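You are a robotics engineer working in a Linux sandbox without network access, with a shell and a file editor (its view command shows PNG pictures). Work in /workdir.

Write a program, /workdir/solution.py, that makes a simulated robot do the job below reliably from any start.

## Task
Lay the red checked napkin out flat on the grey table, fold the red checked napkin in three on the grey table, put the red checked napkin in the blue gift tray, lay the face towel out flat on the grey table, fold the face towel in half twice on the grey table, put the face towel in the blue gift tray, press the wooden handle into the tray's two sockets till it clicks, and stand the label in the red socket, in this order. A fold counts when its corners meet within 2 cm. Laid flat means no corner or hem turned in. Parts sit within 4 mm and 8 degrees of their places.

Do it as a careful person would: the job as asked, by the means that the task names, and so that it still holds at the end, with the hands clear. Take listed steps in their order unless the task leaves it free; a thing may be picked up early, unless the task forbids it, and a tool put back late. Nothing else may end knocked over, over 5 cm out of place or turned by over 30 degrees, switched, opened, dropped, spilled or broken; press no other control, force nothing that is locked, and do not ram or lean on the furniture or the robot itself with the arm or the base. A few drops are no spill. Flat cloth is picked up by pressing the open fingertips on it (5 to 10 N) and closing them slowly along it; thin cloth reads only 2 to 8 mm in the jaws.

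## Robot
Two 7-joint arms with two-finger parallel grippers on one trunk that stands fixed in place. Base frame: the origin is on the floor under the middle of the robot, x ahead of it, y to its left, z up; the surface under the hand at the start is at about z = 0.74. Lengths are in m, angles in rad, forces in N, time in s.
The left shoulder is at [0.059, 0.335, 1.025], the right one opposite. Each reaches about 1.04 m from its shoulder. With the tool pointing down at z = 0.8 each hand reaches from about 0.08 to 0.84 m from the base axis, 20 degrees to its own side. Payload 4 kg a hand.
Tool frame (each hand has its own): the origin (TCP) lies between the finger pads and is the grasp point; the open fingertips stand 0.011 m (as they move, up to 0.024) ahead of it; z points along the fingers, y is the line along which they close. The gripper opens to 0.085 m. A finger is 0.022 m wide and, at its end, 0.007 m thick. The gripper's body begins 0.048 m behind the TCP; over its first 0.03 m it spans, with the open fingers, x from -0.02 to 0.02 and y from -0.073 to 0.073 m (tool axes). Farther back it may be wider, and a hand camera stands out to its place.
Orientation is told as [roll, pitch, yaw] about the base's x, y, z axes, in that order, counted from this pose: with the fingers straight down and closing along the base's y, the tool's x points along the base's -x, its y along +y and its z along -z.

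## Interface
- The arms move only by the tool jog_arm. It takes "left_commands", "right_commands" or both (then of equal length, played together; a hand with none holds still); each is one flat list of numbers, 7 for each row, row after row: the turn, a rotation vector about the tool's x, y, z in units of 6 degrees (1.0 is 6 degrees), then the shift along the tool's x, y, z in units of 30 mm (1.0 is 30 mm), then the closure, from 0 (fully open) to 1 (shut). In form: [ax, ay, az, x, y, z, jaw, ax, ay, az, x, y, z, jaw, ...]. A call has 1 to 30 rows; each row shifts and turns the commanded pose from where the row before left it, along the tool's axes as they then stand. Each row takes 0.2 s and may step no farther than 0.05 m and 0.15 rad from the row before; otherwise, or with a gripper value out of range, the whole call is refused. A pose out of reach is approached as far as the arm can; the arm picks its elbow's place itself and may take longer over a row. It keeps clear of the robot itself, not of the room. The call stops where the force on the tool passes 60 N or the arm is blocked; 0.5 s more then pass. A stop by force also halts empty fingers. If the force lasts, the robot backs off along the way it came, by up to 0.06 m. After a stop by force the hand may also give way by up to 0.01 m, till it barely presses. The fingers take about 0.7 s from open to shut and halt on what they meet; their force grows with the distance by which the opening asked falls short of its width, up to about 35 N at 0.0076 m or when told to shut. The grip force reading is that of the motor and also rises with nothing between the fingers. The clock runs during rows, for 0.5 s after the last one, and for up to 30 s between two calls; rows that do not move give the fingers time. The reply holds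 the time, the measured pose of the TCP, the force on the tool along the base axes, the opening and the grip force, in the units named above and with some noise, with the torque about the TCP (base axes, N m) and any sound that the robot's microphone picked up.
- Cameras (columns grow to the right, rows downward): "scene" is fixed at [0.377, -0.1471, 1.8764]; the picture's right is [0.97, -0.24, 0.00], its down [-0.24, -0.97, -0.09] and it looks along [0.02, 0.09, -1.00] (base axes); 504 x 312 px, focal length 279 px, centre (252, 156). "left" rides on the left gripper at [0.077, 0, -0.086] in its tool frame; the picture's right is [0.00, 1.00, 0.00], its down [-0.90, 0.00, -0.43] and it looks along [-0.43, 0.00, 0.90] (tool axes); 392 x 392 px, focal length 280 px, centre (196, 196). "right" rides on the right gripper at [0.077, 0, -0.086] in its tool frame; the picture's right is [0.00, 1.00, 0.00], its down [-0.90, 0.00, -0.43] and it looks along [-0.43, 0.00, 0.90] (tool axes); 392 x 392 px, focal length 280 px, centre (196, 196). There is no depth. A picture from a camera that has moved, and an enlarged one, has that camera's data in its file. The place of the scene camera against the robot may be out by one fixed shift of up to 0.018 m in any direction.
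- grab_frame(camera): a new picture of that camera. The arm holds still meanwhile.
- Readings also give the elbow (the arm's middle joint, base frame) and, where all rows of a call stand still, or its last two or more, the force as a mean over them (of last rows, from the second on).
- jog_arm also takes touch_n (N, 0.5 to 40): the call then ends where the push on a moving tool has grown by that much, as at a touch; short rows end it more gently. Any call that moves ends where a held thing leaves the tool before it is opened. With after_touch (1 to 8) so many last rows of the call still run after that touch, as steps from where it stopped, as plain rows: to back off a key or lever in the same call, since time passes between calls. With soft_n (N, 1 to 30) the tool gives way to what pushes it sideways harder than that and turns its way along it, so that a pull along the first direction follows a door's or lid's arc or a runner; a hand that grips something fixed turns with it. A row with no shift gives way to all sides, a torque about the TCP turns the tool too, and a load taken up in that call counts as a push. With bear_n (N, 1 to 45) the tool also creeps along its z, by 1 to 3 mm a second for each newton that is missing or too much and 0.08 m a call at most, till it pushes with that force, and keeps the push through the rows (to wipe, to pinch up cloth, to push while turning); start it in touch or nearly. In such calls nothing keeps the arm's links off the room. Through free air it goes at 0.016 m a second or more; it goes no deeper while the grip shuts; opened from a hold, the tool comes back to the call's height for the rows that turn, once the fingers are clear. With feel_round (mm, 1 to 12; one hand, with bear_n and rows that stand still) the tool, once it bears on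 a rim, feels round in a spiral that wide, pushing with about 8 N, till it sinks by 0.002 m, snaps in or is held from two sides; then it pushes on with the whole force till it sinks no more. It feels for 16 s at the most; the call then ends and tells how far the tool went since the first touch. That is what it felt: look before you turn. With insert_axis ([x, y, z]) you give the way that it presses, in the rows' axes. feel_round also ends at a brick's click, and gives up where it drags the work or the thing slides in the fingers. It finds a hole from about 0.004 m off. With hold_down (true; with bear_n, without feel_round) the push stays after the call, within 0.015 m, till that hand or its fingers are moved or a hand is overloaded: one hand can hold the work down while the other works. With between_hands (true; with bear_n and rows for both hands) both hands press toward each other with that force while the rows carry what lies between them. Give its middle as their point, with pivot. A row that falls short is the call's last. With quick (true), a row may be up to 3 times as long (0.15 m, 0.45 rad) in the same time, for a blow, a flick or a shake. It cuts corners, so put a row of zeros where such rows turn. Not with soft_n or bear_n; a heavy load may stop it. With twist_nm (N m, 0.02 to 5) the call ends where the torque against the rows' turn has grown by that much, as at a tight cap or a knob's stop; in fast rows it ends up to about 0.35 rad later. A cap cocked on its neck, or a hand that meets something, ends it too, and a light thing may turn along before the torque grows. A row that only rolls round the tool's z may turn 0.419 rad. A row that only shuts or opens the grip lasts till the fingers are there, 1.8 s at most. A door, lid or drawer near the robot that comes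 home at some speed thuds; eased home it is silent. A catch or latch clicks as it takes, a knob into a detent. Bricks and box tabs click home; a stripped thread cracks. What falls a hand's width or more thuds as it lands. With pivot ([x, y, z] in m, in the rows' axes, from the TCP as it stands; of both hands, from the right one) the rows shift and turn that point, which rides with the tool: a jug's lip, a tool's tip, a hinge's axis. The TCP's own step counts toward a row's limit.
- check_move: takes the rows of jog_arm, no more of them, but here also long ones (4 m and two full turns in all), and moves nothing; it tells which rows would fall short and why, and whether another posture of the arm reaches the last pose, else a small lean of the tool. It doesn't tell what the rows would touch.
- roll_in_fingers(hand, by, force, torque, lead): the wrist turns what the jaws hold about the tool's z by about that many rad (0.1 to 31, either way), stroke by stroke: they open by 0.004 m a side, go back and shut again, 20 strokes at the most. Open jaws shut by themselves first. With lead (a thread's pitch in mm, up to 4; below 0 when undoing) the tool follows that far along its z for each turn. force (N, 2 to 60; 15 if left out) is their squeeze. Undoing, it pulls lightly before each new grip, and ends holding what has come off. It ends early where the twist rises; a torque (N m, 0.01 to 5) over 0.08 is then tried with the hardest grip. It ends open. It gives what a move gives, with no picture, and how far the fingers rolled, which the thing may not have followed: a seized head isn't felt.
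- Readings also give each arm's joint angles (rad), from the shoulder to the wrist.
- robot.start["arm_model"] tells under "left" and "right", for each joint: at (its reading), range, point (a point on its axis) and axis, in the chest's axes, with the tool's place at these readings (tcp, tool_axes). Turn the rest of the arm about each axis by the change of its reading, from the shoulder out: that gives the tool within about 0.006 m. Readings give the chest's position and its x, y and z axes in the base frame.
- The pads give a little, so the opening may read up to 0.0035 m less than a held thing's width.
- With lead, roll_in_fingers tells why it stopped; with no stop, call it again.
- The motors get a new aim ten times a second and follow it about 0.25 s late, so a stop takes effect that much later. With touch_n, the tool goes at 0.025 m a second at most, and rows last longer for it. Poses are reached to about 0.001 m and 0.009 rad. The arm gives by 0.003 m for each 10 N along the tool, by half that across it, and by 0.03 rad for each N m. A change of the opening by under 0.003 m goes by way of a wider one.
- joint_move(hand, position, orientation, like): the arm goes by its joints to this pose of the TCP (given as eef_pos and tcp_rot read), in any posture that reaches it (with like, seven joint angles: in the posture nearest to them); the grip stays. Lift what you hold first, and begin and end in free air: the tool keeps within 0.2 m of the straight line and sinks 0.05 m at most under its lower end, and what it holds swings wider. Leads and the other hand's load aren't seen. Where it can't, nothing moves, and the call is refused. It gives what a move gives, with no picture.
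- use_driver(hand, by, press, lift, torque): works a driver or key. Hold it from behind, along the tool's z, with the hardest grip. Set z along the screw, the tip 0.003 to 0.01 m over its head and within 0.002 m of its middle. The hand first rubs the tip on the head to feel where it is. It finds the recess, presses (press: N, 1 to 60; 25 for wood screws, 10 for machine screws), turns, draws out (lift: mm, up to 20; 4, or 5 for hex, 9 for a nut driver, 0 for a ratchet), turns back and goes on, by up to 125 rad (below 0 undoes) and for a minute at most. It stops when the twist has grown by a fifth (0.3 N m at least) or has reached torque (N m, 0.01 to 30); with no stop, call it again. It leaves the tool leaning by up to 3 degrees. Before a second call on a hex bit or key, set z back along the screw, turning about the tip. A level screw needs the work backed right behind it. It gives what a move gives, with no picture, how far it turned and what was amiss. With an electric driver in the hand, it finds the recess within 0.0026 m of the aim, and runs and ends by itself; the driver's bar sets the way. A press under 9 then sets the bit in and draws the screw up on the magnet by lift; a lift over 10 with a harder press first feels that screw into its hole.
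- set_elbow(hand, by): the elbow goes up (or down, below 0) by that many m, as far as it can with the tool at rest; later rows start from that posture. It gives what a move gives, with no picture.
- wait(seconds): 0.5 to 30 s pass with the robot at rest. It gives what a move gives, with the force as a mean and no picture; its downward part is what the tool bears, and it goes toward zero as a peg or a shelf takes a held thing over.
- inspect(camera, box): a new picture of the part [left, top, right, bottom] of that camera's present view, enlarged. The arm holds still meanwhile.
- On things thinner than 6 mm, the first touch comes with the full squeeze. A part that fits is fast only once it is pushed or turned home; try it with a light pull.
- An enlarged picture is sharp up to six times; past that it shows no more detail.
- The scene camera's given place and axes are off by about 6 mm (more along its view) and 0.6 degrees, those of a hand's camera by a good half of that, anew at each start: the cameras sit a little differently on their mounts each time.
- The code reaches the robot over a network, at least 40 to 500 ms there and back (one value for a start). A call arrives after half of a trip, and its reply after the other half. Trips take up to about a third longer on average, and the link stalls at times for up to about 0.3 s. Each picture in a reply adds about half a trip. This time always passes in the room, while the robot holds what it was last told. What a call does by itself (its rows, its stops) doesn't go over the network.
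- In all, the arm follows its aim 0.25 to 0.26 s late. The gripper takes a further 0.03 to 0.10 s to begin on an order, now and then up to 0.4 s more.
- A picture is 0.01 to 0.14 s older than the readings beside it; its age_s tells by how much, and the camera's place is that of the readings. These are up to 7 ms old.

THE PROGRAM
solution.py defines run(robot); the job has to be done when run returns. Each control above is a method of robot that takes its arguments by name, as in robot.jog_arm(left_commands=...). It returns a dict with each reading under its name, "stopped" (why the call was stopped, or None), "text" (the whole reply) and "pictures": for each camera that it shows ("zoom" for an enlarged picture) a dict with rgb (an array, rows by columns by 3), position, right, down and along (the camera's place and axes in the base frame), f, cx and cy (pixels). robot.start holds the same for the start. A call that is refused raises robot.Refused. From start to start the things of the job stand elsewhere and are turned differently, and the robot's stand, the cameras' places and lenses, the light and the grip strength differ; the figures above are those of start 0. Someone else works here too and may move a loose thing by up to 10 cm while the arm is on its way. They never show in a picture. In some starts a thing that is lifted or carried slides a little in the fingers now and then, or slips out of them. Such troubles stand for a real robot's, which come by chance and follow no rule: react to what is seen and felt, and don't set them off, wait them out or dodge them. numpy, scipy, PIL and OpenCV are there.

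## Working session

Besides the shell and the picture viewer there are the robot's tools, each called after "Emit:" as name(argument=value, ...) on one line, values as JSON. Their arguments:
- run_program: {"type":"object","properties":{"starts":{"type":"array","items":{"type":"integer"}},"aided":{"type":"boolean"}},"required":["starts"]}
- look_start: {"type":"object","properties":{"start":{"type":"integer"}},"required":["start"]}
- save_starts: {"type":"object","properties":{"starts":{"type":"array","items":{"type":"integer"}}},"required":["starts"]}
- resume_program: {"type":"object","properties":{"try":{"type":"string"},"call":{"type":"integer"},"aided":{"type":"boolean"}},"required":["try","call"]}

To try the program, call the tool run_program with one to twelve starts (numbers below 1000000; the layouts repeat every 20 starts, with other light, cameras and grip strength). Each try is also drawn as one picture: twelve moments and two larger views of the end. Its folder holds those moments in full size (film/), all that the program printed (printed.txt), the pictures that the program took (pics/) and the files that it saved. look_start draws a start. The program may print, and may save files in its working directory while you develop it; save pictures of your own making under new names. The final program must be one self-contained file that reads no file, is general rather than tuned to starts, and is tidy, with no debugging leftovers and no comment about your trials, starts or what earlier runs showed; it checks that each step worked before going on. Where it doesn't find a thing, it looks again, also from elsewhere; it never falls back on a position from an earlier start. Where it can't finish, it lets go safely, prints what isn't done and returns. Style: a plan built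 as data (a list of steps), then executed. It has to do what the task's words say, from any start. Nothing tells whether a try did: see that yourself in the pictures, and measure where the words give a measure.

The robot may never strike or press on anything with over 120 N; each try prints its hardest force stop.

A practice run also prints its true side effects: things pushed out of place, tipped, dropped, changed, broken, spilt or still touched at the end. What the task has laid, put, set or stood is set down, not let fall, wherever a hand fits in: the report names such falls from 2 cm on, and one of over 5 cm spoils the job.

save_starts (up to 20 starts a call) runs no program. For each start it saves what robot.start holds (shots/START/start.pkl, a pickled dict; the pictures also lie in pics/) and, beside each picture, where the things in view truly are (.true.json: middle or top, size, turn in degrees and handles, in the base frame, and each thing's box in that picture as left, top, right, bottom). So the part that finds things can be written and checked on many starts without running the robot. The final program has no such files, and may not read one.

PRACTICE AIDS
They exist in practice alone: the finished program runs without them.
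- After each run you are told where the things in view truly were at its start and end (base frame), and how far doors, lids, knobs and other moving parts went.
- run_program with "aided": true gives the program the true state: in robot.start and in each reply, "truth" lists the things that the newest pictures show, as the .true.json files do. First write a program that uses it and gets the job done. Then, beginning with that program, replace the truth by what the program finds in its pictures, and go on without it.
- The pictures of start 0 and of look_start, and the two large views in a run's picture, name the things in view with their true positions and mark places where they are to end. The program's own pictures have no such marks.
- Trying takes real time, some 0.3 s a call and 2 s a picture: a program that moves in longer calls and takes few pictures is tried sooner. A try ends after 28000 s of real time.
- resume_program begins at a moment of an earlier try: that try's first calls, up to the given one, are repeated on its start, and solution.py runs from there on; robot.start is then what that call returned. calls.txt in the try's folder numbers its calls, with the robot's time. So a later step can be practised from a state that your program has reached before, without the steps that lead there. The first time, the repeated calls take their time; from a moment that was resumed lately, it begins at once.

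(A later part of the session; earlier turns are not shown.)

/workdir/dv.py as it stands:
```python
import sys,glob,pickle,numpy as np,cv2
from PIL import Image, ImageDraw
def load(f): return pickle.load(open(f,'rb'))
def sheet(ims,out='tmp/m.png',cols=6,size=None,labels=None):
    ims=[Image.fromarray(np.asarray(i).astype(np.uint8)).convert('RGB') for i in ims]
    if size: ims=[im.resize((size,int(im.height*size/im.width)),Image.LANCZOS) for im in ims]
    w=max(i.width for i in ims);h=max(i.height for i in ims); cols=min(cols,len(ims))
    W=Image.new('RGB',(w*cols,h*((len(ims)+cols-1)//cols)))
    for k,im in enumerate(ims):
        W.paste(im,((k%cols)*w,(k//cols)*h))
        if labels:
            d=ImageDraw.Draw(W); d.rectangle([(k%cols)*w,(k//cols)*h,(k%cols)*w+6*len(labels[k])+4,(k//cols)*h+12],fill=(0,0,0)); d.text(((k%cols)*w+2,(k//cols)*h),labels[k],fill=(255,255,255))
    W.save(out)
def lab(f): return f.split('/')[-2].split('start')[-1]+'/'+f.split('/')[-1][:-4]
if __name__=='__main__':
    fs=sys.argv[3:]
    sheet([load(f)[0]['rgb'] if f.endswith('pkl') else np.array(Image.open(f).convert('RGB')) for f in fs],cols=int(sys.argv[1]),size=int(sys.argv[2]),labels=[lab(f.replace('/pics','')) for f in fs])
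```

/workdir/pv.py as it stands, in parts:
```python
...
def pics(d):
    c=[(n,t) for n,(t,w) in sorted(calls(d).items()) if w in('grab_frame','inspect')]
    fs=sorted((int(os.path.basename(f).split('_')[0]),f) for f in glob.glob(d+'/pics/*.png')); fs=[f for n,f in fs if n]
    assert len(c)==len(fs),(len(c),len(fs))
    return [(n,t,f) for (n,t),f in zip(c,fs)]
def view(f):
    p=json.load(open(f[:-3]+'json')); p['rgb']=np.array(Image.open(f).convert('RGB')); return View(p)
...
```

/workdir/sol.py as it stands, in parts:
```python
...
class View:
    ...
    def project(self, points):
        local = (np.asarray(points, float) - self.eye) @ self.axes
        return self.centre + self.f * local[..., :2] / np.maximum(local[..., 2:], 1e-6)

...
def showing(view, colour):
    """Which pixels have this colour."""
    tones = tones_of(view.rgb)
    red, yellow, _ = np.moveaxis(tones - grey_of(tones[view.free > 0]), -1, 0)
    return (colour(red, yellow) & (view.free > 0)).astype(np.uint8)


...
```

```bash
cd /workdir; cat > t47.py <<'E'
from pv import *
P=[p for p in pics('runs/037_start202') if 973<p[1]<1970]
L=np.array([0.409,-0.274,0.745])
ims=[];labs=[]
for n,t,f in P:
    v=view(f); u=v.project([L])[0]; H,W=v.rgb.shape[:2]
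    s=v.f/np.linalg.norm(v.eye-L)
    print(n,t,os.path.basename(f),np.round(v.eye,2),np.round(u),(W,H),round(s))
    if 0<u[0]<W and 0<u[1]<H and len(ims)<24:
        r=int(0.09*s); a=np.pad(v.rgb,((r,r),(r,r),(0,0)))
        im=v.rgb*0.3; im[showing(v,is_card)>0]=(255,255,255); im[showing(v,is_stick)>0]=(255,128,0)
        b=np.pad(im,((r,r),(r,r),(0,0)))
        x,y=int(u[0]),int(u[1])
        ims+= [a[y:y+2*r,x:x+2*r],b[y:y+2*r,x:x+2*r]]; labs+=['%s %.0f'%(os.path.basename(f),t),'']
sheet(ims,out='tmp/m2.png',cols=6,size=280,labels=labs)
E
python3 t47.py | head -130
```

```text
567 978.0 621_zoom.png [ 0.34 -0.19  1.17] [-30. 148.] (392, 392) 1199
569 979.9 623_zoom.png [ 0.34 -0.01  1.16] [-25. 147.] (392, 392) 1037
571 981.7 625_zoom.png [ 0.44 -0.1   1.17] [-30.  65.] (392, 392) 1029
573 984.9 627_zoom.png [ 0.49 -0.12  1.17] [-377. -250.] (392, 392) 1854
575 986.8 630_zoom.png [0.45 0.04 1.16] [-503. -268.] (392, 392) 1627
577 988.4 632_zoom.png [ 0.51 -0.07  1.15] [-534. -389.] (392, 392) 1645
579 993.6 634_right.png [ 0.5  -0.3   1.19] [131.  39.] (392, 392) 622
580 993.7 635_zoom.png [ 0.5  -0.3   1.19] [121.  47.] (392, 392) 753
582 997.0 637_right.png [ 0.5  -0.11  1.19] [ 65. -18.] (392, 392) 585
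583 997.2 638_zoom.png [ 0.5  -0.11  1.19] [  5. -44.] (392, 392) 897
591 1016.5 646_zoom.png [ 0.48 -0.12  1.17] [-159.  -79.] (392, 392) 1142
593 1018.4 648_zoom.png [0.45 0.04 1.16] [-237.  -91.] (392, 392) 1004
595 1020.1 650_zoom.png [ 0.51 -0.07  1.15] [-256. -240.] (392, 392) 1008
597 1023.7 652_zoom.png [ 0.51 -0.2   1.16] [-186. -339.] (392, 392) 1930
599 1025.7 654_zoom.png [ 0.5  -0.02  1.16] [-270. -336.] (392, 392) 1682
601 1027.4 656_zoom.png [ 0.53 -0.14  1.15] [-317. -520.] (392, 392) 1726
603 1030.6 658_zoom.png [ 0.49 -0.12  1.17] [70. -8.] (392, 392) 611
605 1032.6 660_zoom.png [0.45 0.04 1.16] [-99.  -9.] (392, 392) 541
607 1034.2 662_zoom.png [ 0.51 -0.06  1.15] [ -71. -140.] (392, 392) 603
609 1038.2 664_zoom.png [ 0.49 -0.28  1.16] [  29. -282.] (392, 392) 1964
611 1040.1 667_zoom.png [ 0.5  -0.1   1.16] [ -35. -281.] (392, 392) 1824
613 1041.7 669_zoom.png [ 0.57 -0.2   1.16] [ -19. -370.] (392, 392) 1676
615 1045.8 671_zoom.png [ 0.39 -0.21  1.16] [147.  73.] (392, 392) 663
617 1047.6 673_zoom.png [ 0.39 -0.03  1.16] [16. 75.] (392, 392) 579
619 1049.4 675_zoom.png [ 0.5  -0.12  1.16] [ 68. -16.] (392, 392) 615
621 1052.7 677_zoom.png [ 0.5  -0.23  1.17] [ -97. -293.] (392, 392) 1967
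623 1054.5 679_zoom.png [ 0.5  -0.05  1.17] [-162. -290.] (392, 392) 1743
625 1056.3 681_zoom.png [ 0.56 -0.16  1.16] [-166. -401.] (392, 392) 1674
627 1061.0 683_zoom.png [0.4  0.13 1.17] [-100.   68.] (392, 392) 482
629 1062.9 685_zoom.png [0.4  0.31 1.17] [-232.   67.] (392, 392) 390
631 1064.5 687_zoom.png [0.5  0.22 1.17] [-214.  -24.] (392, 392) 428
633 1068.5 689_zoom.png [ 0.4  -0.54  1.17] [390.  71.] (392, 392) 561
635 1070.4 691_zoom.png [ 0.39 -0.36  1.17] [257.  75.] (392, 392) 653
637 1072.1 693_zoom.png [ 0.49 -0.45  1.16] [337. -12.] (392, 392) 607
639 1076.0 695_zoom.png [ 0.57 -0.22  1.15] [ 125. -216.] (392, 392) 636
641 1077.7 697_zoom.png [ 0.5  -0.09  1.14] [-120. -250.] (392, 392) 631
643 1079.3 699_zoom.png [ 0.5  -0.19  1.12] [ -58. -522.] (392, 392) 708
645 1082.7 701_zoom.png [ 0.52 -0.08  1.17] [-499. -360.] (392, 392) 1767
647 1084.3 703_zoom.png [0.43 0.04 1.15] [-826. -440.] (392, 392) 1681
649 1085.8 705_zoom.png [ 0.48 -0.06  1.14] [-858. -667.] (392, 392) 1736
651 1091.0 707_zoom.png [0.54 0.16 1.15] [-242. -194.] (392, 392) 463
653 1092.9 709_zoom.png [0.58 0.31 1.15] [-441. -204.] (392, 392) 382
655 1094.4 711_zoom.png [0.53 0.25 1.13] [-594. -400.] (392, 392) 424
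657 1098.9 714_zoom.png [ 0.54 -0.51  1.15] [ 519. -228.] (392, 392) 575
659 1100.7 716_zoom.png [ 0.58 -0.36  1.16] [ 289. -211.] (392, 392) 620
661 1102.2 718_zoom.png [ 0.53 -0.42  1.13] [ 514. -522.] (392, 392) 660
665 1108.3 722_zoom.png [ 0.48 -0.12  1.17] [-159.  -81.] (392, 392) 1147
667 1110.1 724_zoom.png [0.45 0.04 1.16] [-236.  -93.] (392, 392) 1003
669 1111.8 726_zoom.png [ 0.51 -0.07  1.15] [-254. -231.] (392, 392) 1009
671 1115.5 728_zoom.png [ 0.5  -0.21  1.17] [-153. -299.] (392, 392) 1942
673 1117.5 730_zoom.png [ 0.5  -0.03  1.17] [-226. -301.] (392, 392) 1707
675 1119.1 732_zoom.png [ 0.54 -0.14  1.16] [-249. -431.] (392, 392) 1692
677 1122.7 734_zoom.png [ 0.48 -0.12  1.17] [66. -5.] (392, 392) 616
679 1124.5 736_zoom.png [0.45 0.04 1.16] [-99.  -8.] (392, 392) 539
681 1126.3 738_zoom.png [ 0.51 -0.07  1.15] [ -70. -140.] (392, 392) 601
683 1130.0 740_zoom.png [ 0.5  -0.19  1.17] [-198. -306.] (392, 392) 1936
685 1131.9 742_zoom.png [ 0.5  -0.01  1.17] [-265. -301.] (392, 392) 1674
687 1133.5 744_zoom.png [ 0.54 -0.12  1.15] [-305. -437.] (392, 392) 1681
689 1138.7 746_right.png [ 0.5  -0.3   1.19] [132.  39.] (392, 392) 621
690 1138.9 747_zoom.png [ 0.5  -0.3   1.19] [123.  47.] (392, 392) 755
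692 1142.3 749_right.png [ 0.5  -0.11  1.19] [ 66. -18.] (392, 392) 585
693 1142.4 750_zoom.png [ 0.5  -0.11  1.19] [  5. -44.] (392, 392) 899
701 1158.7 759_zoom.png [ 0.5  -0.19  1.17] [ -45. -111.] (392, 392) 1190
703 1160.7 761_zoom.png [ 0.5  -0.01  1.17] [ -88. -110.] (392, 392) 1035
705 1162.5 763_zoom.png [ 0.54 -0.13  1.16] [-111. -263.] (392, 392) 1036
707 1166.9 765_zoom.png [ 0.5  -0.29  1.16] [  35. -291.] (392, 392) 1971
709 1169.5 767_zoom.png [ 0.5  -0.1   1.17] [ -33. -292.] (392, 392) 1833
711 1171.4 769_zoom.png [ 0.57 -0.2   1.16] [ -10. -382.] (392, 392) 1681
713 1174.8 771_zoom.png [ 0.5  -0.19  1.17] [127. -23.] (392, 392) 640
715 1176.7 773_zoom.png [ 0.5  -0.01  1.16] [-22. -23.] (392, 392) 557
717 1178.5 775_zoom.png [ 0.54 -0.13  1.15] [  13. -159.] (392, 392) 619
719 1182.3 777_zoom.png [ 0.49 -0.29  1.17] [  36. -285.] (392, 392) 1985
721 1184.2 779_zoom.png [ 0.49 -0.11  1.17] [ -30. -283.] (392, 392) 1834
723 1185.8 781_zoom.png [ 0.57 -0.2   1.16] [ -10. -373.] (392, 392) 1683
725 1189.7 783_zoom.png [ 0.39 -0.21  1.16] [148.  74.] (392, 392) 662
727 1191.5 785_zoom.png [ 0.39 -0.03  1.16] [17. 76.] (392, 392) 577
729 1193.3 787_zoom.png [ 0.49 -0.12  1.16] [ 69. -15.] (392, 392) 617
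731 1197.0 789_zoom.png [ 0.49 -0.29  1.16] [  35. -277.] (392, 392) 1975
733 1198.9 791_zoom.png [ 0.49 -0.11  1.17] [ -32. -277.] (392, 392) 1835
735 1200.5 793_zoom.png [ 0.57 -0.2   1.16] [  -9. -365.] (392, 392) 1665
737 1205.0 795_zoom.png [0.39 0.13 1.17] [-101.   75.] (392, 392) 482
739 1206.8 797_zoom.png [0.39 0.31 1.17] [-231.   75.] (392, 392) 390
741 1208.6 799_zoom.png [0.49 0.22 1.17] [-212.  -14.] (392, 392) 430
743 1212.6 801_zoom.png [ 0.39 -0.54  1.17] [388.  74.] (392, 392) 563
745 1214.5 803_zoom.png [ 0.39 -0.36  1.17] [258.  74.] (392, 392) 653
747 1216.1 805_zoom.png [ 0.5  -0.45  1.16] [341. -17.] (392, 392) 605
749 1220.0 808_zoom.png [ 0.57 -0.22  1.15] [ 124. -211.] (392, 392) 637
751 1221.7 810_zoom.png [ 0.5  -0.09  1.14] [-117. -244.] (392, 392) 630
753 1223.2 812_zoom.png [ 0.5  -0.19  1.12] [ -59. -520.] (392, 392) 711
755 1227.6 814_zoom.png [0.54 0.15 1.15] [-237. -189.] (392, 392) 464
757 1229.4 816_zoom.png [0.58 0.31 1.15] [-439. -202.] (392, 392) 381
759 1230.9 818_zoom.png [0.53 0.25 1.13] [-587. -400.] (392, 392) 425
761 1235.2 820_zoom.png [ 0.54 -0.51  1.15] [ 524. -237.] (392, 392) 577
763 1237.0 822_zoom.png [ 0.58 -0.36  1.15] [ 292. -214.] (392, 392) 621
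765 1238.5 824_zoom.png [ 0.53 -0.42  1.12] [ 531. -544.] (392, 392) 663
769 1244.0 828_zoom.png [ 0.5  -0.19  1.17] [ -46. -110.] (392, 392) 1186
771 1245.9 830_zoom.png [ 0.5  -0.01  1.17] [ -88. -112.] (392, 392) 1037
773 1247.5 832_zoom.png [ 0.54 -0.12  1.16] [-111. -260.] (392, 392) 1035
775 1252.0 834_zoom.png [ 0.5  -0.28  1.17] [  38. -289.] (392, 392) 1959
777 1254.6 836_zoom.png [ 0.5  -0.11  1.17] [ -30. -287.] (392, 392) 1820
779 1256.3 838_zoom.png [ 0.57 -0.2   1.16] [  -9. -372.] (392, 392) 1687
781 1259.8 840_zoom.png [ 0.5  -0.19  1.17] [128. -20.] (392, 392) 639
783 1261.7 842_zoom.png [ 0.5  -0.01  1.16] [-21. -21.] (392, 392) 558
785 1263.3 844_zoom.png [ 0.54 -0.13  1.15] [  16. -155.] (392, 392) 618
787 1267.8 846_zoom.png [ 0.49 -0.29  1.17] [  42. -282.] (392, 392) 1970
789 1270.4 848_zoom.png [ 0.49 -0.11  1.16] [ -26. -283.] (392, 392) 1843
791 1272.8 850_zoom.png [ 0.57 -0.2   1.16] [  -6. -368.] (392, 392) 1694
793 1276.7 852_zoom.png [ 0.39 -0.21  1.16] [148.  77.] (392, 392) 660
795 1278.5 854_zoom.png [ 0.4  -0.03  1.17] [18. 72.] (392, 392) 575
797 1280.2 856_zoom.png [ 0.49 -0.12  1.17] [ 69. -14.] (392, 392) 615
799 1283.9 858_zoom.png [ 0.49 -0.3   1.17] [  84. -264.] (392, 392) 1970
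801 1286.5 861_zoom.png [ 0.49 -0.13  1.16] [  22. -269.] (392, 392) 1870
803 1288.2 863_zoom.png [ 0.58 -0.22  1.16] [  47. -338.] (392, 392) 1665
805 1292.7 865_zoom.png [0.39 0.13 1.17] [-96.  74.] (392, 392) 480
807 1294.6 867_zoom.png [0.39 0.31 1.17] [-224.   74.] (392, 392) 389
809 1296.2 869_zoom.png [0.49 0.22 1.17] [-204.  -14.] (392, 392) 429
811 1300.2 871_zoom.png [ 0.4  -0.54  1.16] [391.  74.] (392, 392) 563
813 1302.1 873_zoom.png [ 0.4  -0.36  1.17] [257.  74.] (392, 392) 650
815 1303.7 875_zoom.png [ 0.49 -0.45  1.17] [337. -13.] (392, 392) 603
817 1307.8 877_zoom.png [ 0.57 -0.22  1.15] [ 122. -214.] (392, 392) 637
819 1309.4 879_zoom.png [ 0.5  -0.09  1.14] [-122. -246.] (392, 392) 629
821 1311.7 881_zoom.png [ 0.5  -0.19  1.12] [ -60. -520.] (392, 392) 710
823 1316.0 883_zoom.png [0.54 0.16 1.15] [-237. -190.] (392, 392) 463
825 1318.0 885_zoom.png [0.58 0.31 1.16] [-437. -202.] (392, 392) 381
827 1319.5 887_zoom.png [0.53 0.25 1.13] [-586. -395.] (392, 392) 425
829 1324.5 889_zoom.png [ 0.54 -0.51  1.15] [ 521. -235.] (392, 392) 576
831 1326.4 891_zoom.png [ 0.58 -0.36  1.16] [ 292. -211.] (392, 392) 618
833 1328.6 893_zoom.png [ 0.53 -0.42  1.12] [ 526. -536.] (392, 392) 658
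837 1334.1 897_zoom.png [ 0.5  -0.19  1.16] [ -50. -112.] (392, 392) 1187
839 1336.0 899_zoom.png [ 0.5  -0.01  1.16] [ -92. -111.] (392, 392) 1028Traceback (most recent call last):
  File "/workdir/t47.py", line 8, in <module>
    print(n,t,os.path.basename(f),np.round(v.eye,2),np.round(u),(W,H),round(s))
    ~~~~~^^^^^^^^^^^^^^^^^^^^^^^^^^^^^^^^^^^^^^^^^^^^^^^^^^^^^^^^^^^^^^^^^^^^^^
BrokenPipeError: [Errno 32] Broken pipe
```

View /workdir/tmp/m2.png

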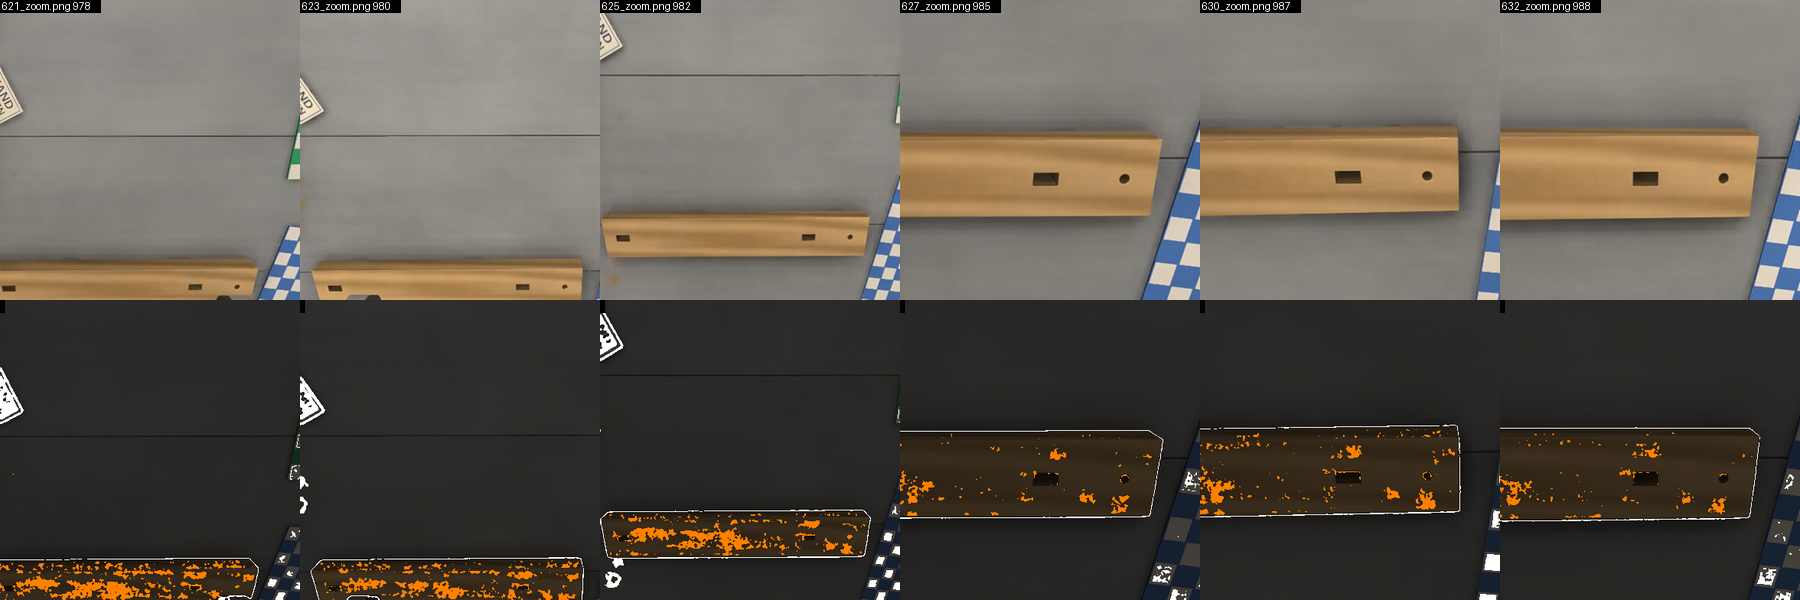

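```bash
cd /workdir; python3 t47.py > tmp/t47.txt; tail -75 tmp/t47.txt
```

```text
1119 1706.1 1184_zoom.png [ 0.49 -0.3   1.17] [214. -13.] (392, 392) 653
1121 1707.9 1186_zoom.png [ 0.49 -0.12  1.16] [ 67. -14.] (392, 392) 615
1123 1709.6 1188_zoom.png [ 0.58 -0.21  1.16] [ 133. -129.] (392, 392) 617
1125 1713.4 1190_zoom.png [ 0.39 -0.21  1.16] [149.  73.] (392, 392) 661
1127 1716.0 1192_zoom.png [ 0.39 -0.03  1.17] [18. 73.] (392, 392) 577
1129 1717.8 1194_zoom.png [ 0.49 -0.12  1.17] [ 70. -15.] (392, 392) 617
1131 1720.7 1196_zoom.png [ 0.52 -0.07  1.17] [-516. -351.] (392, 392) 1763
1133 1722.4 1198_zoom.png [0.43 0.04 1.15] [-864. -438.] (392, 392) 1695
1135 1724.6 1200_zoom.png [ 0.48 -0.06  1.14] [-901. -669.] (392, 392) 1750
1137 1729.9 1202_right.png [ 0.5  -0.3   1.18] [130.  40.] (392, 392) 626
1138 1730.1 1203_zoom.png [ 0.5  -0.3   1.18] [122.  48.] (392, 392) 753
1140 1733.3 1205_right.png [ 0.5  -0.11  1.19] [ 66. -16.] (392, 392) 584
1141 1733.5 1206_zoom.png [ 0.5  -0.11  1.19] [  7. -43.] (392, 392) 898
1149 1747.7 1214_zoom.png [ 0.52 -0.07  1.17] [-243. -143.] (392, 392) 1091
1151 1749.4 1216_zoom.png [0.43 0.04 1.15] [-457. -190.] (392, 392) 1040
1153 1750.8 1218_zoom.png [ 0.48 -0.05  1.14] [-477. -380.] (392, 392) 1071
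1155 1754.5 1220_zoom.png [ 0.51 -0.2   1.17] [-180. -342.] (392, 392) 1919
1157 1756.5 1222_zoom.png [ 0.51 -0.02  1.17] [-267. -345.] (392, 392) 1704
1159 1758.2 1224_zoom.png [ 0.53 -0.14  1.15] [-309. -509.] (392, 392) 1735
1161 1763.5 1227_right.png [ 0.5  -0.3   1.19] [132.  40.] (392, 392) 622
1162 1763.6 1228_zoom.png [ 0.5  -0.3   1.19] [124.  48.] (392, 392) 754
1164 1767.1 1230_right.png [ 0.5  -0.11  1.19] [ 68. -15.] (392, 392) 585
1165 1767.3 1231_zoom.png [ 0.5  -0.11  1.19] [  6. -43.] (392, 392) 899
1173 1786.0 1239_zoom.png [ 0.51 -0.2   1.17] [ -36. -136.] (392, 392) 1186
1175 1787.9 1241_zoom.png [ 0.51 -0.02  1.17] [ -89. -139.] (392, 392) 1046
1177 1790.3 1243_zoom.png [ 0.53 -0.14  1.15] [-114. -310.] (392, 392) 1061
1179 1793.4 1245_zoom.png [ 0.49 -0.11  1.17] [-383. -267.] (392, 392) 1861
1181 1795.4 1247_zoom.png [0.45 0.04 1.16] [-508. -280.] (392, 392) 1616
1183 1797.1 1249_zoom.png [ 0.51 -0.06  1.15] [-554. -418.] (392, 392) 1646
1185 1802.4 1251_right.png [ 0.5  -0.3   1.19] [132.  38.] (392, 392) 620
1186 1802.5 1252_zoom.png [ 0.5  -0.3   1.19] [123.  46.] (392, 392) 753
1188 1805.8 1254_right.png [ 0.5  -0.11  1.19] [ 68. -16.] (392, 392) 584
1189 1806.0 1255_zoom.png [ 0.5  -0.11  1.19] [  6. -42.] (392, 392) 897
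1197 1821.5 1263_zoom.png [ 0.49 -0.12  1.17] [-158.  -86.] (392, 392) 1141
1199 1823.5 1265_zoom.png [0.45 0.04 1.16] [-242.  -98.] (392, 392) 1003
1201 1825.2 1267_zoom.png [ 0.51 -0.07  1.15] [-265. -248.] (392, 392) 1010
1203 1828.8 1269_zoom.png [ 0.51 -0.2   1.17] [-182. -338.] (392, 392) 1915
1205 1831.5 1271_zoom.png [ 0.51 -0.02  1.17] [-268. -340.] (392, 392) 1686
1207 1833.9 1273_zoom.png [ 0.53 -0.14  1.15] [-316. -510.] (392, 392) 1718
1209 1839.1 1275_right.png [ 0.5  -0.3   1.19] [130.  38.] (392, 392) 621
1210 1839.3 1276_zoom.png [ 0.5  -0.3   1.19] [123.  46.] (392, 392) 754
1212 1842.6 1278_right.png [ 0.5  -0.11  1.19] [ 68. -16.] (392, 392) 586
1213 1842.8 1279_zoom.png [ 0.5  -0.11  1.19] [  7. -43.] (392, 392) 898
1221 1862.4 1288_zoom.png [ 0.51 -0.2   1.17] [ -38. -134.] (392, 392) 1183
1223 1864.6 1290_zoom.png [ 0.51 -0.02  1.16] [ -92. -137.] (392, 392) 1049
1225 1866.4 1292_zoom.png [ 0.53 -0.14  1.15] [-115. -304.] (392, 392) 1059
1227 1870.1 1294_zoom.png [ 0.52 -0.32  1.17] [ 127. -376.] (392, 392) 1931
1229 1872.8 1296_zoom.png [ 0.52 -0.14  1.17] [  43. -374.] (392, 392) 1856
1231 1874.5 1298_zoom.png [ 0.57 -0.24  1.16] [  71. -507.] (392, 392) 1710
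1233 1878.1 1300_zoom.png [ 0.51 -0.2   1.16] [133. -34.] (392, 392) 640
1235 1879.9 1302_zoom.png [ 0.51 -0.02  1.16] [-19. -33.] (392, 392) 561
1237 1882.4 1304_zoom.png [ 0.53 -0.14  1.15] [  10. -183.] (392, 392) 630
1239 1886.2 1306_zoom.png [ 0.5  -0.28  1.17] [  38. -287.] (392, 392) 1976
1241 1888.2 1308_zoom.png [ 0.5  -0.1   1.17] [ -26. -283.] (392, 392) 1827
1243 1889.9 1310_zoom.png [ 0.57 -0.2   1.16] [  -9. -370.] (392, 392) 1677
1245 1894.0 1312_zoom.png [ 0.4  -0.21  1.17] [147.  74.] (392, 392) 657
1247 1896.6 1314_zoom.png [ 0.4  -0.03  1.17] [17. 74.] (392, 392) 577
1249 1899.1 1316_zoom.png [ 0.5  -0.12  1.17] [ 70. -16.] (392, 392) 613
1251 1902.0 1318_zoom.png [ 0.48 -0.12  1.17] [-375. -254.] (392, 392) 1849
1253 1903.8 1320_zoom.png [0.45 0.04 1.16] [-503. -275.] (392, 392) 1629
1255 1905.5 1322_zoom.png [ 0.51 -0.07  1.15] [-551. -410.] (392, 392) 1638
1257 1910.6 1324_right.png [ 0.5  -0.31  1.18] [129.  40.] (392, 392) 626
1258 1910.8 1325_zoom.png [ 0.5  -0.31  1.18] [124.  48.] (392, 392) 753
1260 1914.2 1327_right.png [ 0.5  -0.11  1.19] [ 69. -18.] (392, 392) 585
1261 1914.4 1328_zoom.png [ 0.5  -0.11  1.19] [  7. -43.] (392, 392) 896
1269 1931.3 1336_zoom.png [ 0.49 -0.12  1.16] [-157.  -83.] (392, 392) 1139
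1271 1933.3 1338_zoom.png [0.45 0.04 1.16] [-239.  -98.] (392, 392) 1005
1273 1935.0 1340_zoom.png [ 0.51 -0.07  1.15] [-258. -242.] (392, 392) 1010
1275 1937.8 1342_zoom.png [ 0.52 -0.07  1.16] [-509. -358.] (392, 392) 1750
1277 1939.5 1344_zoom.png [0.43 0.04 1.15] [-862. -444.] (392, 392) 1686
1279 1940.9 1346_zoom.png [ 0.48 -0.06  1.14] [-893. -674.] (392, 392) 1739
1281 1946.0 1348_right.png [ 0.5  -0.31  1.19] [128.  38.] (392, 392) 621
1282 1946.1 1349_zoom.png [ 0.5  -0.3   1.19] [124.  46.] (392, 392) 752
1284 1949.4 1351_right.png [ 0.5  -0.11  1.18] [ 68. -18.] (392, 392) 586
1285 1949.6 1352_zoom.png [ 0.5  -0.11  1.18] [  6. -43.] (392, 392) 895
```

View /workdir/tmp/m2.png

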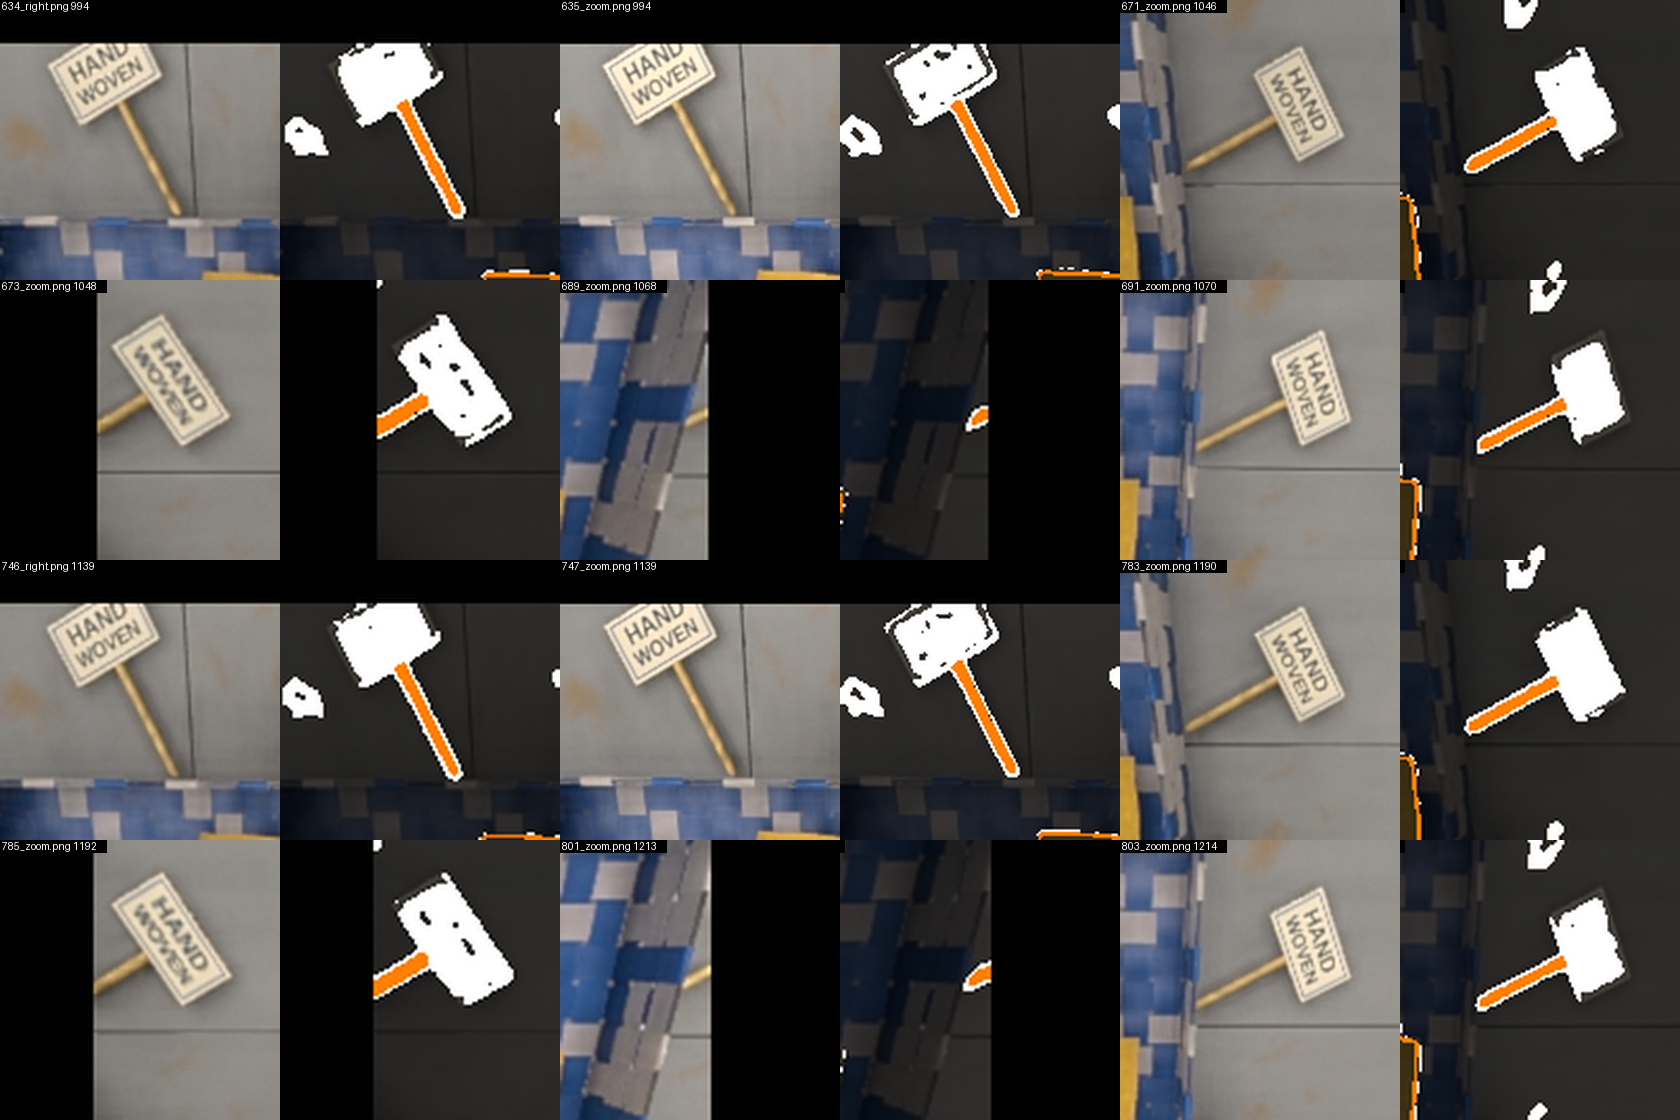

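```bash
cd /workdir; cat src/40_room.py; cat src/45_worker.py; cat src/70_plan.py; grep -n "LOOKOUTS\|TABLE_X\|TABLE_Y" src/*.py | head -30
```

```text
# ------------------------------------------------------- things on the table

class Block:
    """An upright box on the table; its length runs along `angle`."""

    def __init__(self, middle, angle, length, width, top):
        self.middle, self.angle = np.array(middle[:2], float), angle
        self.length, self.width, self.top = length, width, top

    def local(self, xy):
        return (np.asarray(xy) - self.middle) @ np.array([heading(self.angle), heading(self.angle + QUARTER)]).T

    def at(self, along, across=0.0):
        return self.middle + along * heading(self.angle) + across * heading(self.angle + QUARTER)

    def distance(self, points):
        beyond = np.c_[np.abs(self.local(points[:, :2])) - [self.length / 2, self.width / 2], points[:, 2] - self.top]
        return np.linalg.norm(np.maximum(beyond, 0), axis=1)


def hand_spheres(p, opening):
    """Balls (middle, radius) that together cover the gripper, its camera and the wrist."""
    balls = [(0, 0, z, 0.046) for z in (-0.11, -0.15, -0.19, -0.23, -0.27)] + [(0.085, 0, -0.1, 0.03), (0.05, 0, -0.11, 0.025)]
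    for side in (1, -1):
        balls += [(0, side * (opening / 2 + 0.002), 0.008, 0.012), (0, side * (opening / 2 + 0.008), -0.015, 0.015),
                  (0, side * (opening / 2 + 0.014), -0.04, 0.02), (0, side * 0.045, -0.068, 0.028)]
    balls = np.array(balls)
    return p[:3] + balls[:, :3] @ axes_of(p).T, balls[:, 3]


def clearance(p, opening, blocks):
    middles, radii = hand_spheres(p, opening)
    return min([(block.distance(middles) - radii).min() for block in blocks], default=1.0)


def hands_apart(p, q, opening):
    (middles_p, radii), (middles_q, _) = hand_spheres(p, opening), hand_spheres(q, opening)
    radii[:5] += 0.009
    return (np.linalg.norm(middles_p[:, None] - middles_q, axis=-1) - radii[:, None] - radii).min()


# ------------------------------------------------------------ hands and eyes

PATIENCE = 3000                               # s after which nothing is tried over again
CARRY_Z = 0.96
LOOKOUTS = [(x, y) for x in (0.5, 0.74) for y in (-0.12, 0.22, -0.45)]      # together they cover the table
CADDY_LOOKOUT = (0.74, 0.22)
CAMERA_AXES = np.array([[0, 1, 0], [-0.903, 0, -0.43], [-0.43, 0, 0.903]]).T


def fingertips_at(xy, z, yaw, pitch=0.0, roll=0.0, opening=0.0):
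    """The tool pose that puts the middle between the fingertips over this point, and their lowest edge at z."""
    p = pose(xy, z, yaw, pitch, roll)
    axes = axes_of(p)
    p[:3] -= axes[:, 2] * tip_reach(opening)
    p[2] += 0.006 * abs(axes[2, 0]) + (opening / 2 + 0.005) * abs(axes[2, 1])
    return p


def tips_of(p, opening=0.0):
    return p[:3] + axes_of(p)[:, 2] * tip_reach(opening)


def camera_over(xy, z, yaw=0.0, pitch=0.0, roll=0.0):
    """The tool pose at this height whose camera has this spot of the table in the clear middle of its picture."""
    p = pose(xy, z, yaw, pitch, roll)
    eye, ray = axes_of(p) @ [0.077, 0, -0.086], axes_of(p) @ [-0.24, 0, 0.97]
    return shifted(p, *-(eye + ray * (TABLE_Z - z - eye[2]) / ray[2])[:2])


def camera_at(eye, target, yaw):
    """The tool pose with this yaw that puts the camera here and the target in the clear middle of its picture."""
    way = unit(np.asarray(target) - eye)
    ahead, aside = way[:2] @ heading(yaw), way[:2] @ heading(yaw + QUARTER)
    roll = np.arcsin(aside / 0.97)
    p = pose(eye, eye[2], yaw, np.arctan2(0.24, 0.97 * np.cos(roll)) - np.arctan2(ahead, -way[2]), roll)
    return shifted(p, *-(axes_of(p) @ [0.077, 0, -0.086]))


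def other(hand):
    return HANDS[1 - HANDS.index(hand)]


class Worker:
    """The robot with its calibrated cameras, and what it knows of the things that stand on the table."""

    def __init__(self, robot):
        self.arms = Arms(robot)
        self.robot = robot
        self.mount = {h: np.zeros(6) for h in HANDS}
        self.blocks = {}
        self.chance = np.random.default_rng(0)
        self.lane = None                      # y of the middle of the free stretch of table

    def is_out_of_time(self):
        return self.arms.reading["time"] > PATIENCE

    def picture(self, hand, box=None):
        arms = self.arms
        if box is None:
            picture = arms.note(self.robot.grab_frame(camera=hand))["pictures"][hand]
        else:
            picture = arms.note(self.robot.inspect(camera=hand, box=[int(v) for v in box]))["pictures"]["zoom"]
        view = View(picture).remounted(self.mount[hand])
        view.blank_fingers(arms.measured(hand), arms.opening(hand))
        keep_view(view, arms.reading)
        return view

    def close_up(self, hand, points, border=0.012):
        """An enlarged picture of these points, from where the hand stands."""
        tool = self.arms.measured(hand)
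        local = ((np.atleast_2d(points) - tool[:3]) @ axes_of(tool) - [0.077, 0, -0.086]) @ CAMERA_AXES
        pixels = 196 + 280 * local[:, :2] / local[:, 2:]
        half = np.clip(np.ptp(pixels, axis=0).max() / 2 + 280 * border / local[:, 2].min() + 8, 33, 196)
        middle = np.clip((pixels.min(0) + pixels.max(0)) / 2, half, 392 - half)
        return self.picture(hand, [*(middle - half), *(middle + half)])

    def reaching(self, hand, xy, z, yaw, pitch=0.0):
        """The pose that puts the fingertips here, leaned no more than reach asks for."""
        p = fingertips_at(xy, z, yaw, pitch)
        for _ in range(3):
            p = fingertips_at(xy, z, *self.arms.reach[hand].leaned(p)[3:])
        return p

    def over(self, hand, xy, z, turn=0.0):
        """The pose at this height that looks at this spot, leaned as reach asks for it."""
        p = camera_over(xy, z, SIDE[hand] * turn)
        for _ in range(3):
            p = camera_over(xy, z, *self.arms.reach[hand].leaned(p)[3:])
        return p

    def parked(self, hand):
        return pose((0.42, 0.40), 1.08, 0.8, 0.1) if hand == "left" else pose((0.42, -0.45), 1.08, -0.8, 0.1)

    def go(self, paths, gaps=None):
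        """Moves these hands through their way points, one after the other if need be, while an idle hand makes room."""
        arms, paths = self.arms, {h: np.atleast_2d(p) for h, p in paths.items()}
        count = len(next(iter(paths.values())))
        arms.take_bearings()
        arms.move({h: paths.get(h, [self.parked(h)] * count) for h in HANDS}, gaps)
        for step in range(count):
            for hand in HANDS[::-1]:
                if hand in paths and not arms.arrived(hand, paths[hand][-1]):
                    arms.move({hand: paths[hand][step]}, gaps)
        return all(arms.arrived(h, p[-1]) for h, p in paths.items())

    def spare_fingers(self):
        """The openings that take the fingers of each empty hand out of its camera's view."""
        return {h: FULL_OPENING for h in HANDS if not self.arms.holding(h)}

    def let_go(self):
        """Sets down whatever the hands hold, opens them and lifts them clear."""
        arms = self.arms
        if arms.holders():
            arms.move({h: shifted(arms.aim[h], dz=min(0.0, TABLE_Z + 0.035 - arms.aim[h][2])) for h in arms.holders()}, speed=0.025, touch_n=3)
        arms.hold({h: max(0.04, arms.gap[h]) for h in HANDS})
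        arms.move({h: shifted(p, dz=max(0.0, CARRY_Z - p[2])) for h, p in arms.aim.items()})

    def withdraw(self):
        self.let_go()
        self.go({h: self.parked(h) for h in HANDS}, self.spare_fingers())

    def relax(self, hands=()):
        """Brings these arms, and any that is twisted, into their easy posture."""
        for hand in HANDS:
            if hand in hands or self.arms.is_contorted(hand):
                self.arms.move({h: shifted(p, dz=max(0.0, 1.03 - p[2])) for h, p in self.arms.aim.items()})
                self.arms.straighten(hand, self.parked(hand))

    def get_ready(self):
        self.relax(HANDS)
        if any(map(self.arms.is_contorted, HANDS)):
            self.go({h: shifted(self.parked(h), *self.chance.uniform(-0.05, 0.1, 3)) for h in HANDS})
            raise StepFailed("an arm stays twisted")

    def sighted(self, mask, level, place, turn):
        """The outline of what this mask picks out near this place, seen whole and enlarged from above, or None."""
        def outline_in(view, low, high):
            m = Map(view, level, (max(low[0], TABLE_X[0] - 0.06), min(high[0], TABLE_X[1] + 0.03)), (low[1], high[1]))
            found = mask(m)
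            return Outline(m, found) if found.sum() * CELL ** 2 > 0.004 else None

        for z in (1.1, 1.16, 1.2):
            place = np.clip(place, (0.34, -0.6), (0.84, 0.42))
            hand = "left" if place[1] > 0.04 else "right"
            self.go({hand: self.over(hand, place, z, turn)}, self.spare_fingers())
            view = self.picture(hand)
            outline = outline_in(view, place - 0.36, place + 0.36)
            if outline is None:
                return None
            if outline.whole and np.linalg.norm(outline.middle - place) < 0.16:
                pixels = view.project(np.c_[outline.ring, np.full(len(outline.ring), level)])
                low, high = pixels.min(0) - 22, pixels.max(0) + 22
                half = min((high - low).max() / 2, 196)
                middle = np.clip((low + high) / 2, half, 392 - half)
                view = self.picture(hand, [*(middle - half), *(middle + half)])
                sharper = outline_in(view, outline.ring.min(0) - 0.045, outline.ring.max(0) + 0.045)
                return sharper if sharper and sharper.whole else outline
            place = outline.middle
        return None

    def sightings(self, mask, level, place=None, turn=0.0):
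        """Yields such outlines, first from over the place where the thing was left, then from all over the table."""
        self.relax()
        for lookout in [place] * (place is not None) + LOOKOUTS:
            outline = self.sighted(mask, level, lookout, turn)
            if outline is not None:
                yield outline

    def calibrate(self, hand):
        """Finds out how this hand's camera sits on its mount, from views of the same things from all sides."""
        side, views = SIDE[hand], []
        middle = np.array([0.46, 0.13 + 0.06 * side]) + self.chance.uniform(-0.015, 0.015, 2)
        for dx, dy, z, yaw, pitch in ((0, -0.12, 1.05, 0.1, 0), (0, 0.1, 1.03, 0.1, 0), (0, 0, 0.96, 0.1, -0.3), (0.1, 0, 1.0, 1.57, 0.5),
                                      (-0.08, 0, 1.0, 1.57, 0.5), (0, 0, 0.96, 3.14, 0.6), (0, 0.1, 1.03, 3.14, 0), (0, -0.12, 1.05, 3.14, 0)):
            self.go({hand: camera_over(middle + [dx, dy], z, yaw * side, pitch)})
            self.robot.wait(seconds=0.5)
            views.append(self.picture(hand))
        error = mount_error(views)
        if error is None:
            raise StepFailed("the %s camera's views have too little in common" % hand)
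        self.mount[hand] += error


# ------------------------------------------------------------------ the plan

# After a failure the job goes on `back` steps earlier; a `tidy` step is also taken when the job is given up.
Step = namedtuple("Step", "name action tries back tidy", defaults=(2, 0, False))


def plan_for(worker):
    things = Things(worker)
    napkin, towel = Folding(things, NAPKIN), Folding(things, TOWEL)
    return [
        Step("bring the arms into their easy posture", worker.get_ready, 4),
        Step("calibrate the left camera", lambda: worker.calibrate("left"), 3),
        Step("calibrate the right camera", lambda: worker.calibrate("right"), 3),
        Step("survey the table", things.survey),
        Step("slide the holder out of the way", lambda: things.holder_to(HOLDER_AWAY)),
        Step("lay the red checked napkin out flat", napkin.spread),
        Step("fold the red checked napkin in three", napkin.fold_in_three, 8, 1),
        Step("put the red checked napkin in the tray", napkin.strip_into_tray, 6, 2),
        Step("lay the face towel out flat", towel.spread),
        Step("fold the face towel in half", lambda: towel.fold_in_half(FIRST_FOLD), 8, 1),
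        Step("fold the face towel in half again", lambda: towel.fold_in_half(SECOND_FOLD), 8, 2),
        Step("put the face towel in the tray", towel.square_into_tray, 5, 3),
        Step("slide the holder within reach", lambda: things.holder_to(HOLDER_AT_HAND)),
        Step("press the wooden handle into the tray's sockets", Fitting(things, HANDLE).fit, 8),
        Step("stand the label in the red socket", Fitting(things, LABEL).fit, 8),
        Step("slide the holder back to its place", things.holder_back, tidy=True),
        Step("slide the mats back to their places", things.mats_back, tidy=True),
        Step("take the hands clear", worker.withdraw, tidy=True),
    ]


def attempt(worker, step):
    """Takes the step and tells whether it worked; if not, the hands end up empty and clear."""
    try:
        log('#step', round(worker.arms.reading['time']), step.name)
        step.action()
        print("%.0f s, done: %s." % (worker.arms.reading["time"], step.name))
        return True
    except (StepFailed, worker.robot.Refused, ValueError, IndexError, cv2.error) as trouble:
        print("%.0f s, could not %s: %s." % (worker.arms.reading["time"], step.name, trouble))
        log('#failed', trouble, *([] if isinstance(trouble, StepFailed) else [__import__('traceback').format_exc()]))
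        worker.let_go()
        return False


def run(robot):
    worker = Worker(robot)
    plan, position, failures = plan_for(worker), 0, Counter()
    plan = adjusted(worker, plan)
    while position < len(plan):
        step = plan[position]
        if attempt(worker, step):
            position += 1
            continue
        failures[step] += 1
        if failures[step] >= step.tries or worker.is_out_of_time():
            undone = [step] + [s for s in plan[position + 1:] if not (s.tidy and attempt(worker, s))]
            print("Not done: %s." % "; ".join(s.name for s in undone))
            return
        position -= step.back
    log('#end', worker.arms.reading['time'])
src/20_view.py:4:TABLE_X, TABLE_Y = (0.28, 0.93), (-0.74, 0.54)
src/20_view.py:58:    def __init__(self, view, z, xs=TABLE_X, ys=TABLE_Y):
src/20_view.py:67:        self.over_table = self.seen & (x > TABLE_X[0]) & (x < TABLE_X[1]) & (y > TABLE_Y[0]) & (y < TABLE_Y[1])
src/45_worker.py:5:LOOKOUTS = [(x, y) for x in (0.5, 0.74) for y in (-0.12, 0.22, -0.45)]      # together they cover the table
src/45_worker.py:138:            m = Map(view, level, (max(low[0], TABLE_X[0] - 0.06), min(high[0], TABLE_X[1] + 0.03)), (low[1], high[1]))
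src/45_worker.py:164:        for lookout in [place] * (place is not None) + LOOKOUTS:
src/47_things.py:147:        self.worker.go({"left": self.worker.over("left", LOOKOUTS[1], 1.14)}, self.worker.spare_fingers())
src/47_things.py:148:        m = Map(self.worker.picture("left"), MAT_SIZE[2], (TABLE_X[0] - 0.02, 0.8), (self.worker.lane, TABLE_Y[1]))
src/50_cloth.py:38:        self.at = LOOKOUTS[1]                 # where to look first
src/50_cloth.py:82:        if spot[0] - pinch.gap / 2 < TABLE_X[0] + 0.008:
src/59_fallen.py:13:        self.at = LOOKOUTS[0]                 # where to look first
src/59_fallen.py:48:        for place, border in [(self.at, 0.14)] + [(p, 0.3) for p in [self.at] + LOOKOUTS]:
src/60_fitting.py:125:        x, (_, y, z) = max(p[0], TABLE_X[0] + 0.13), arms.aim[hand][:3]
```

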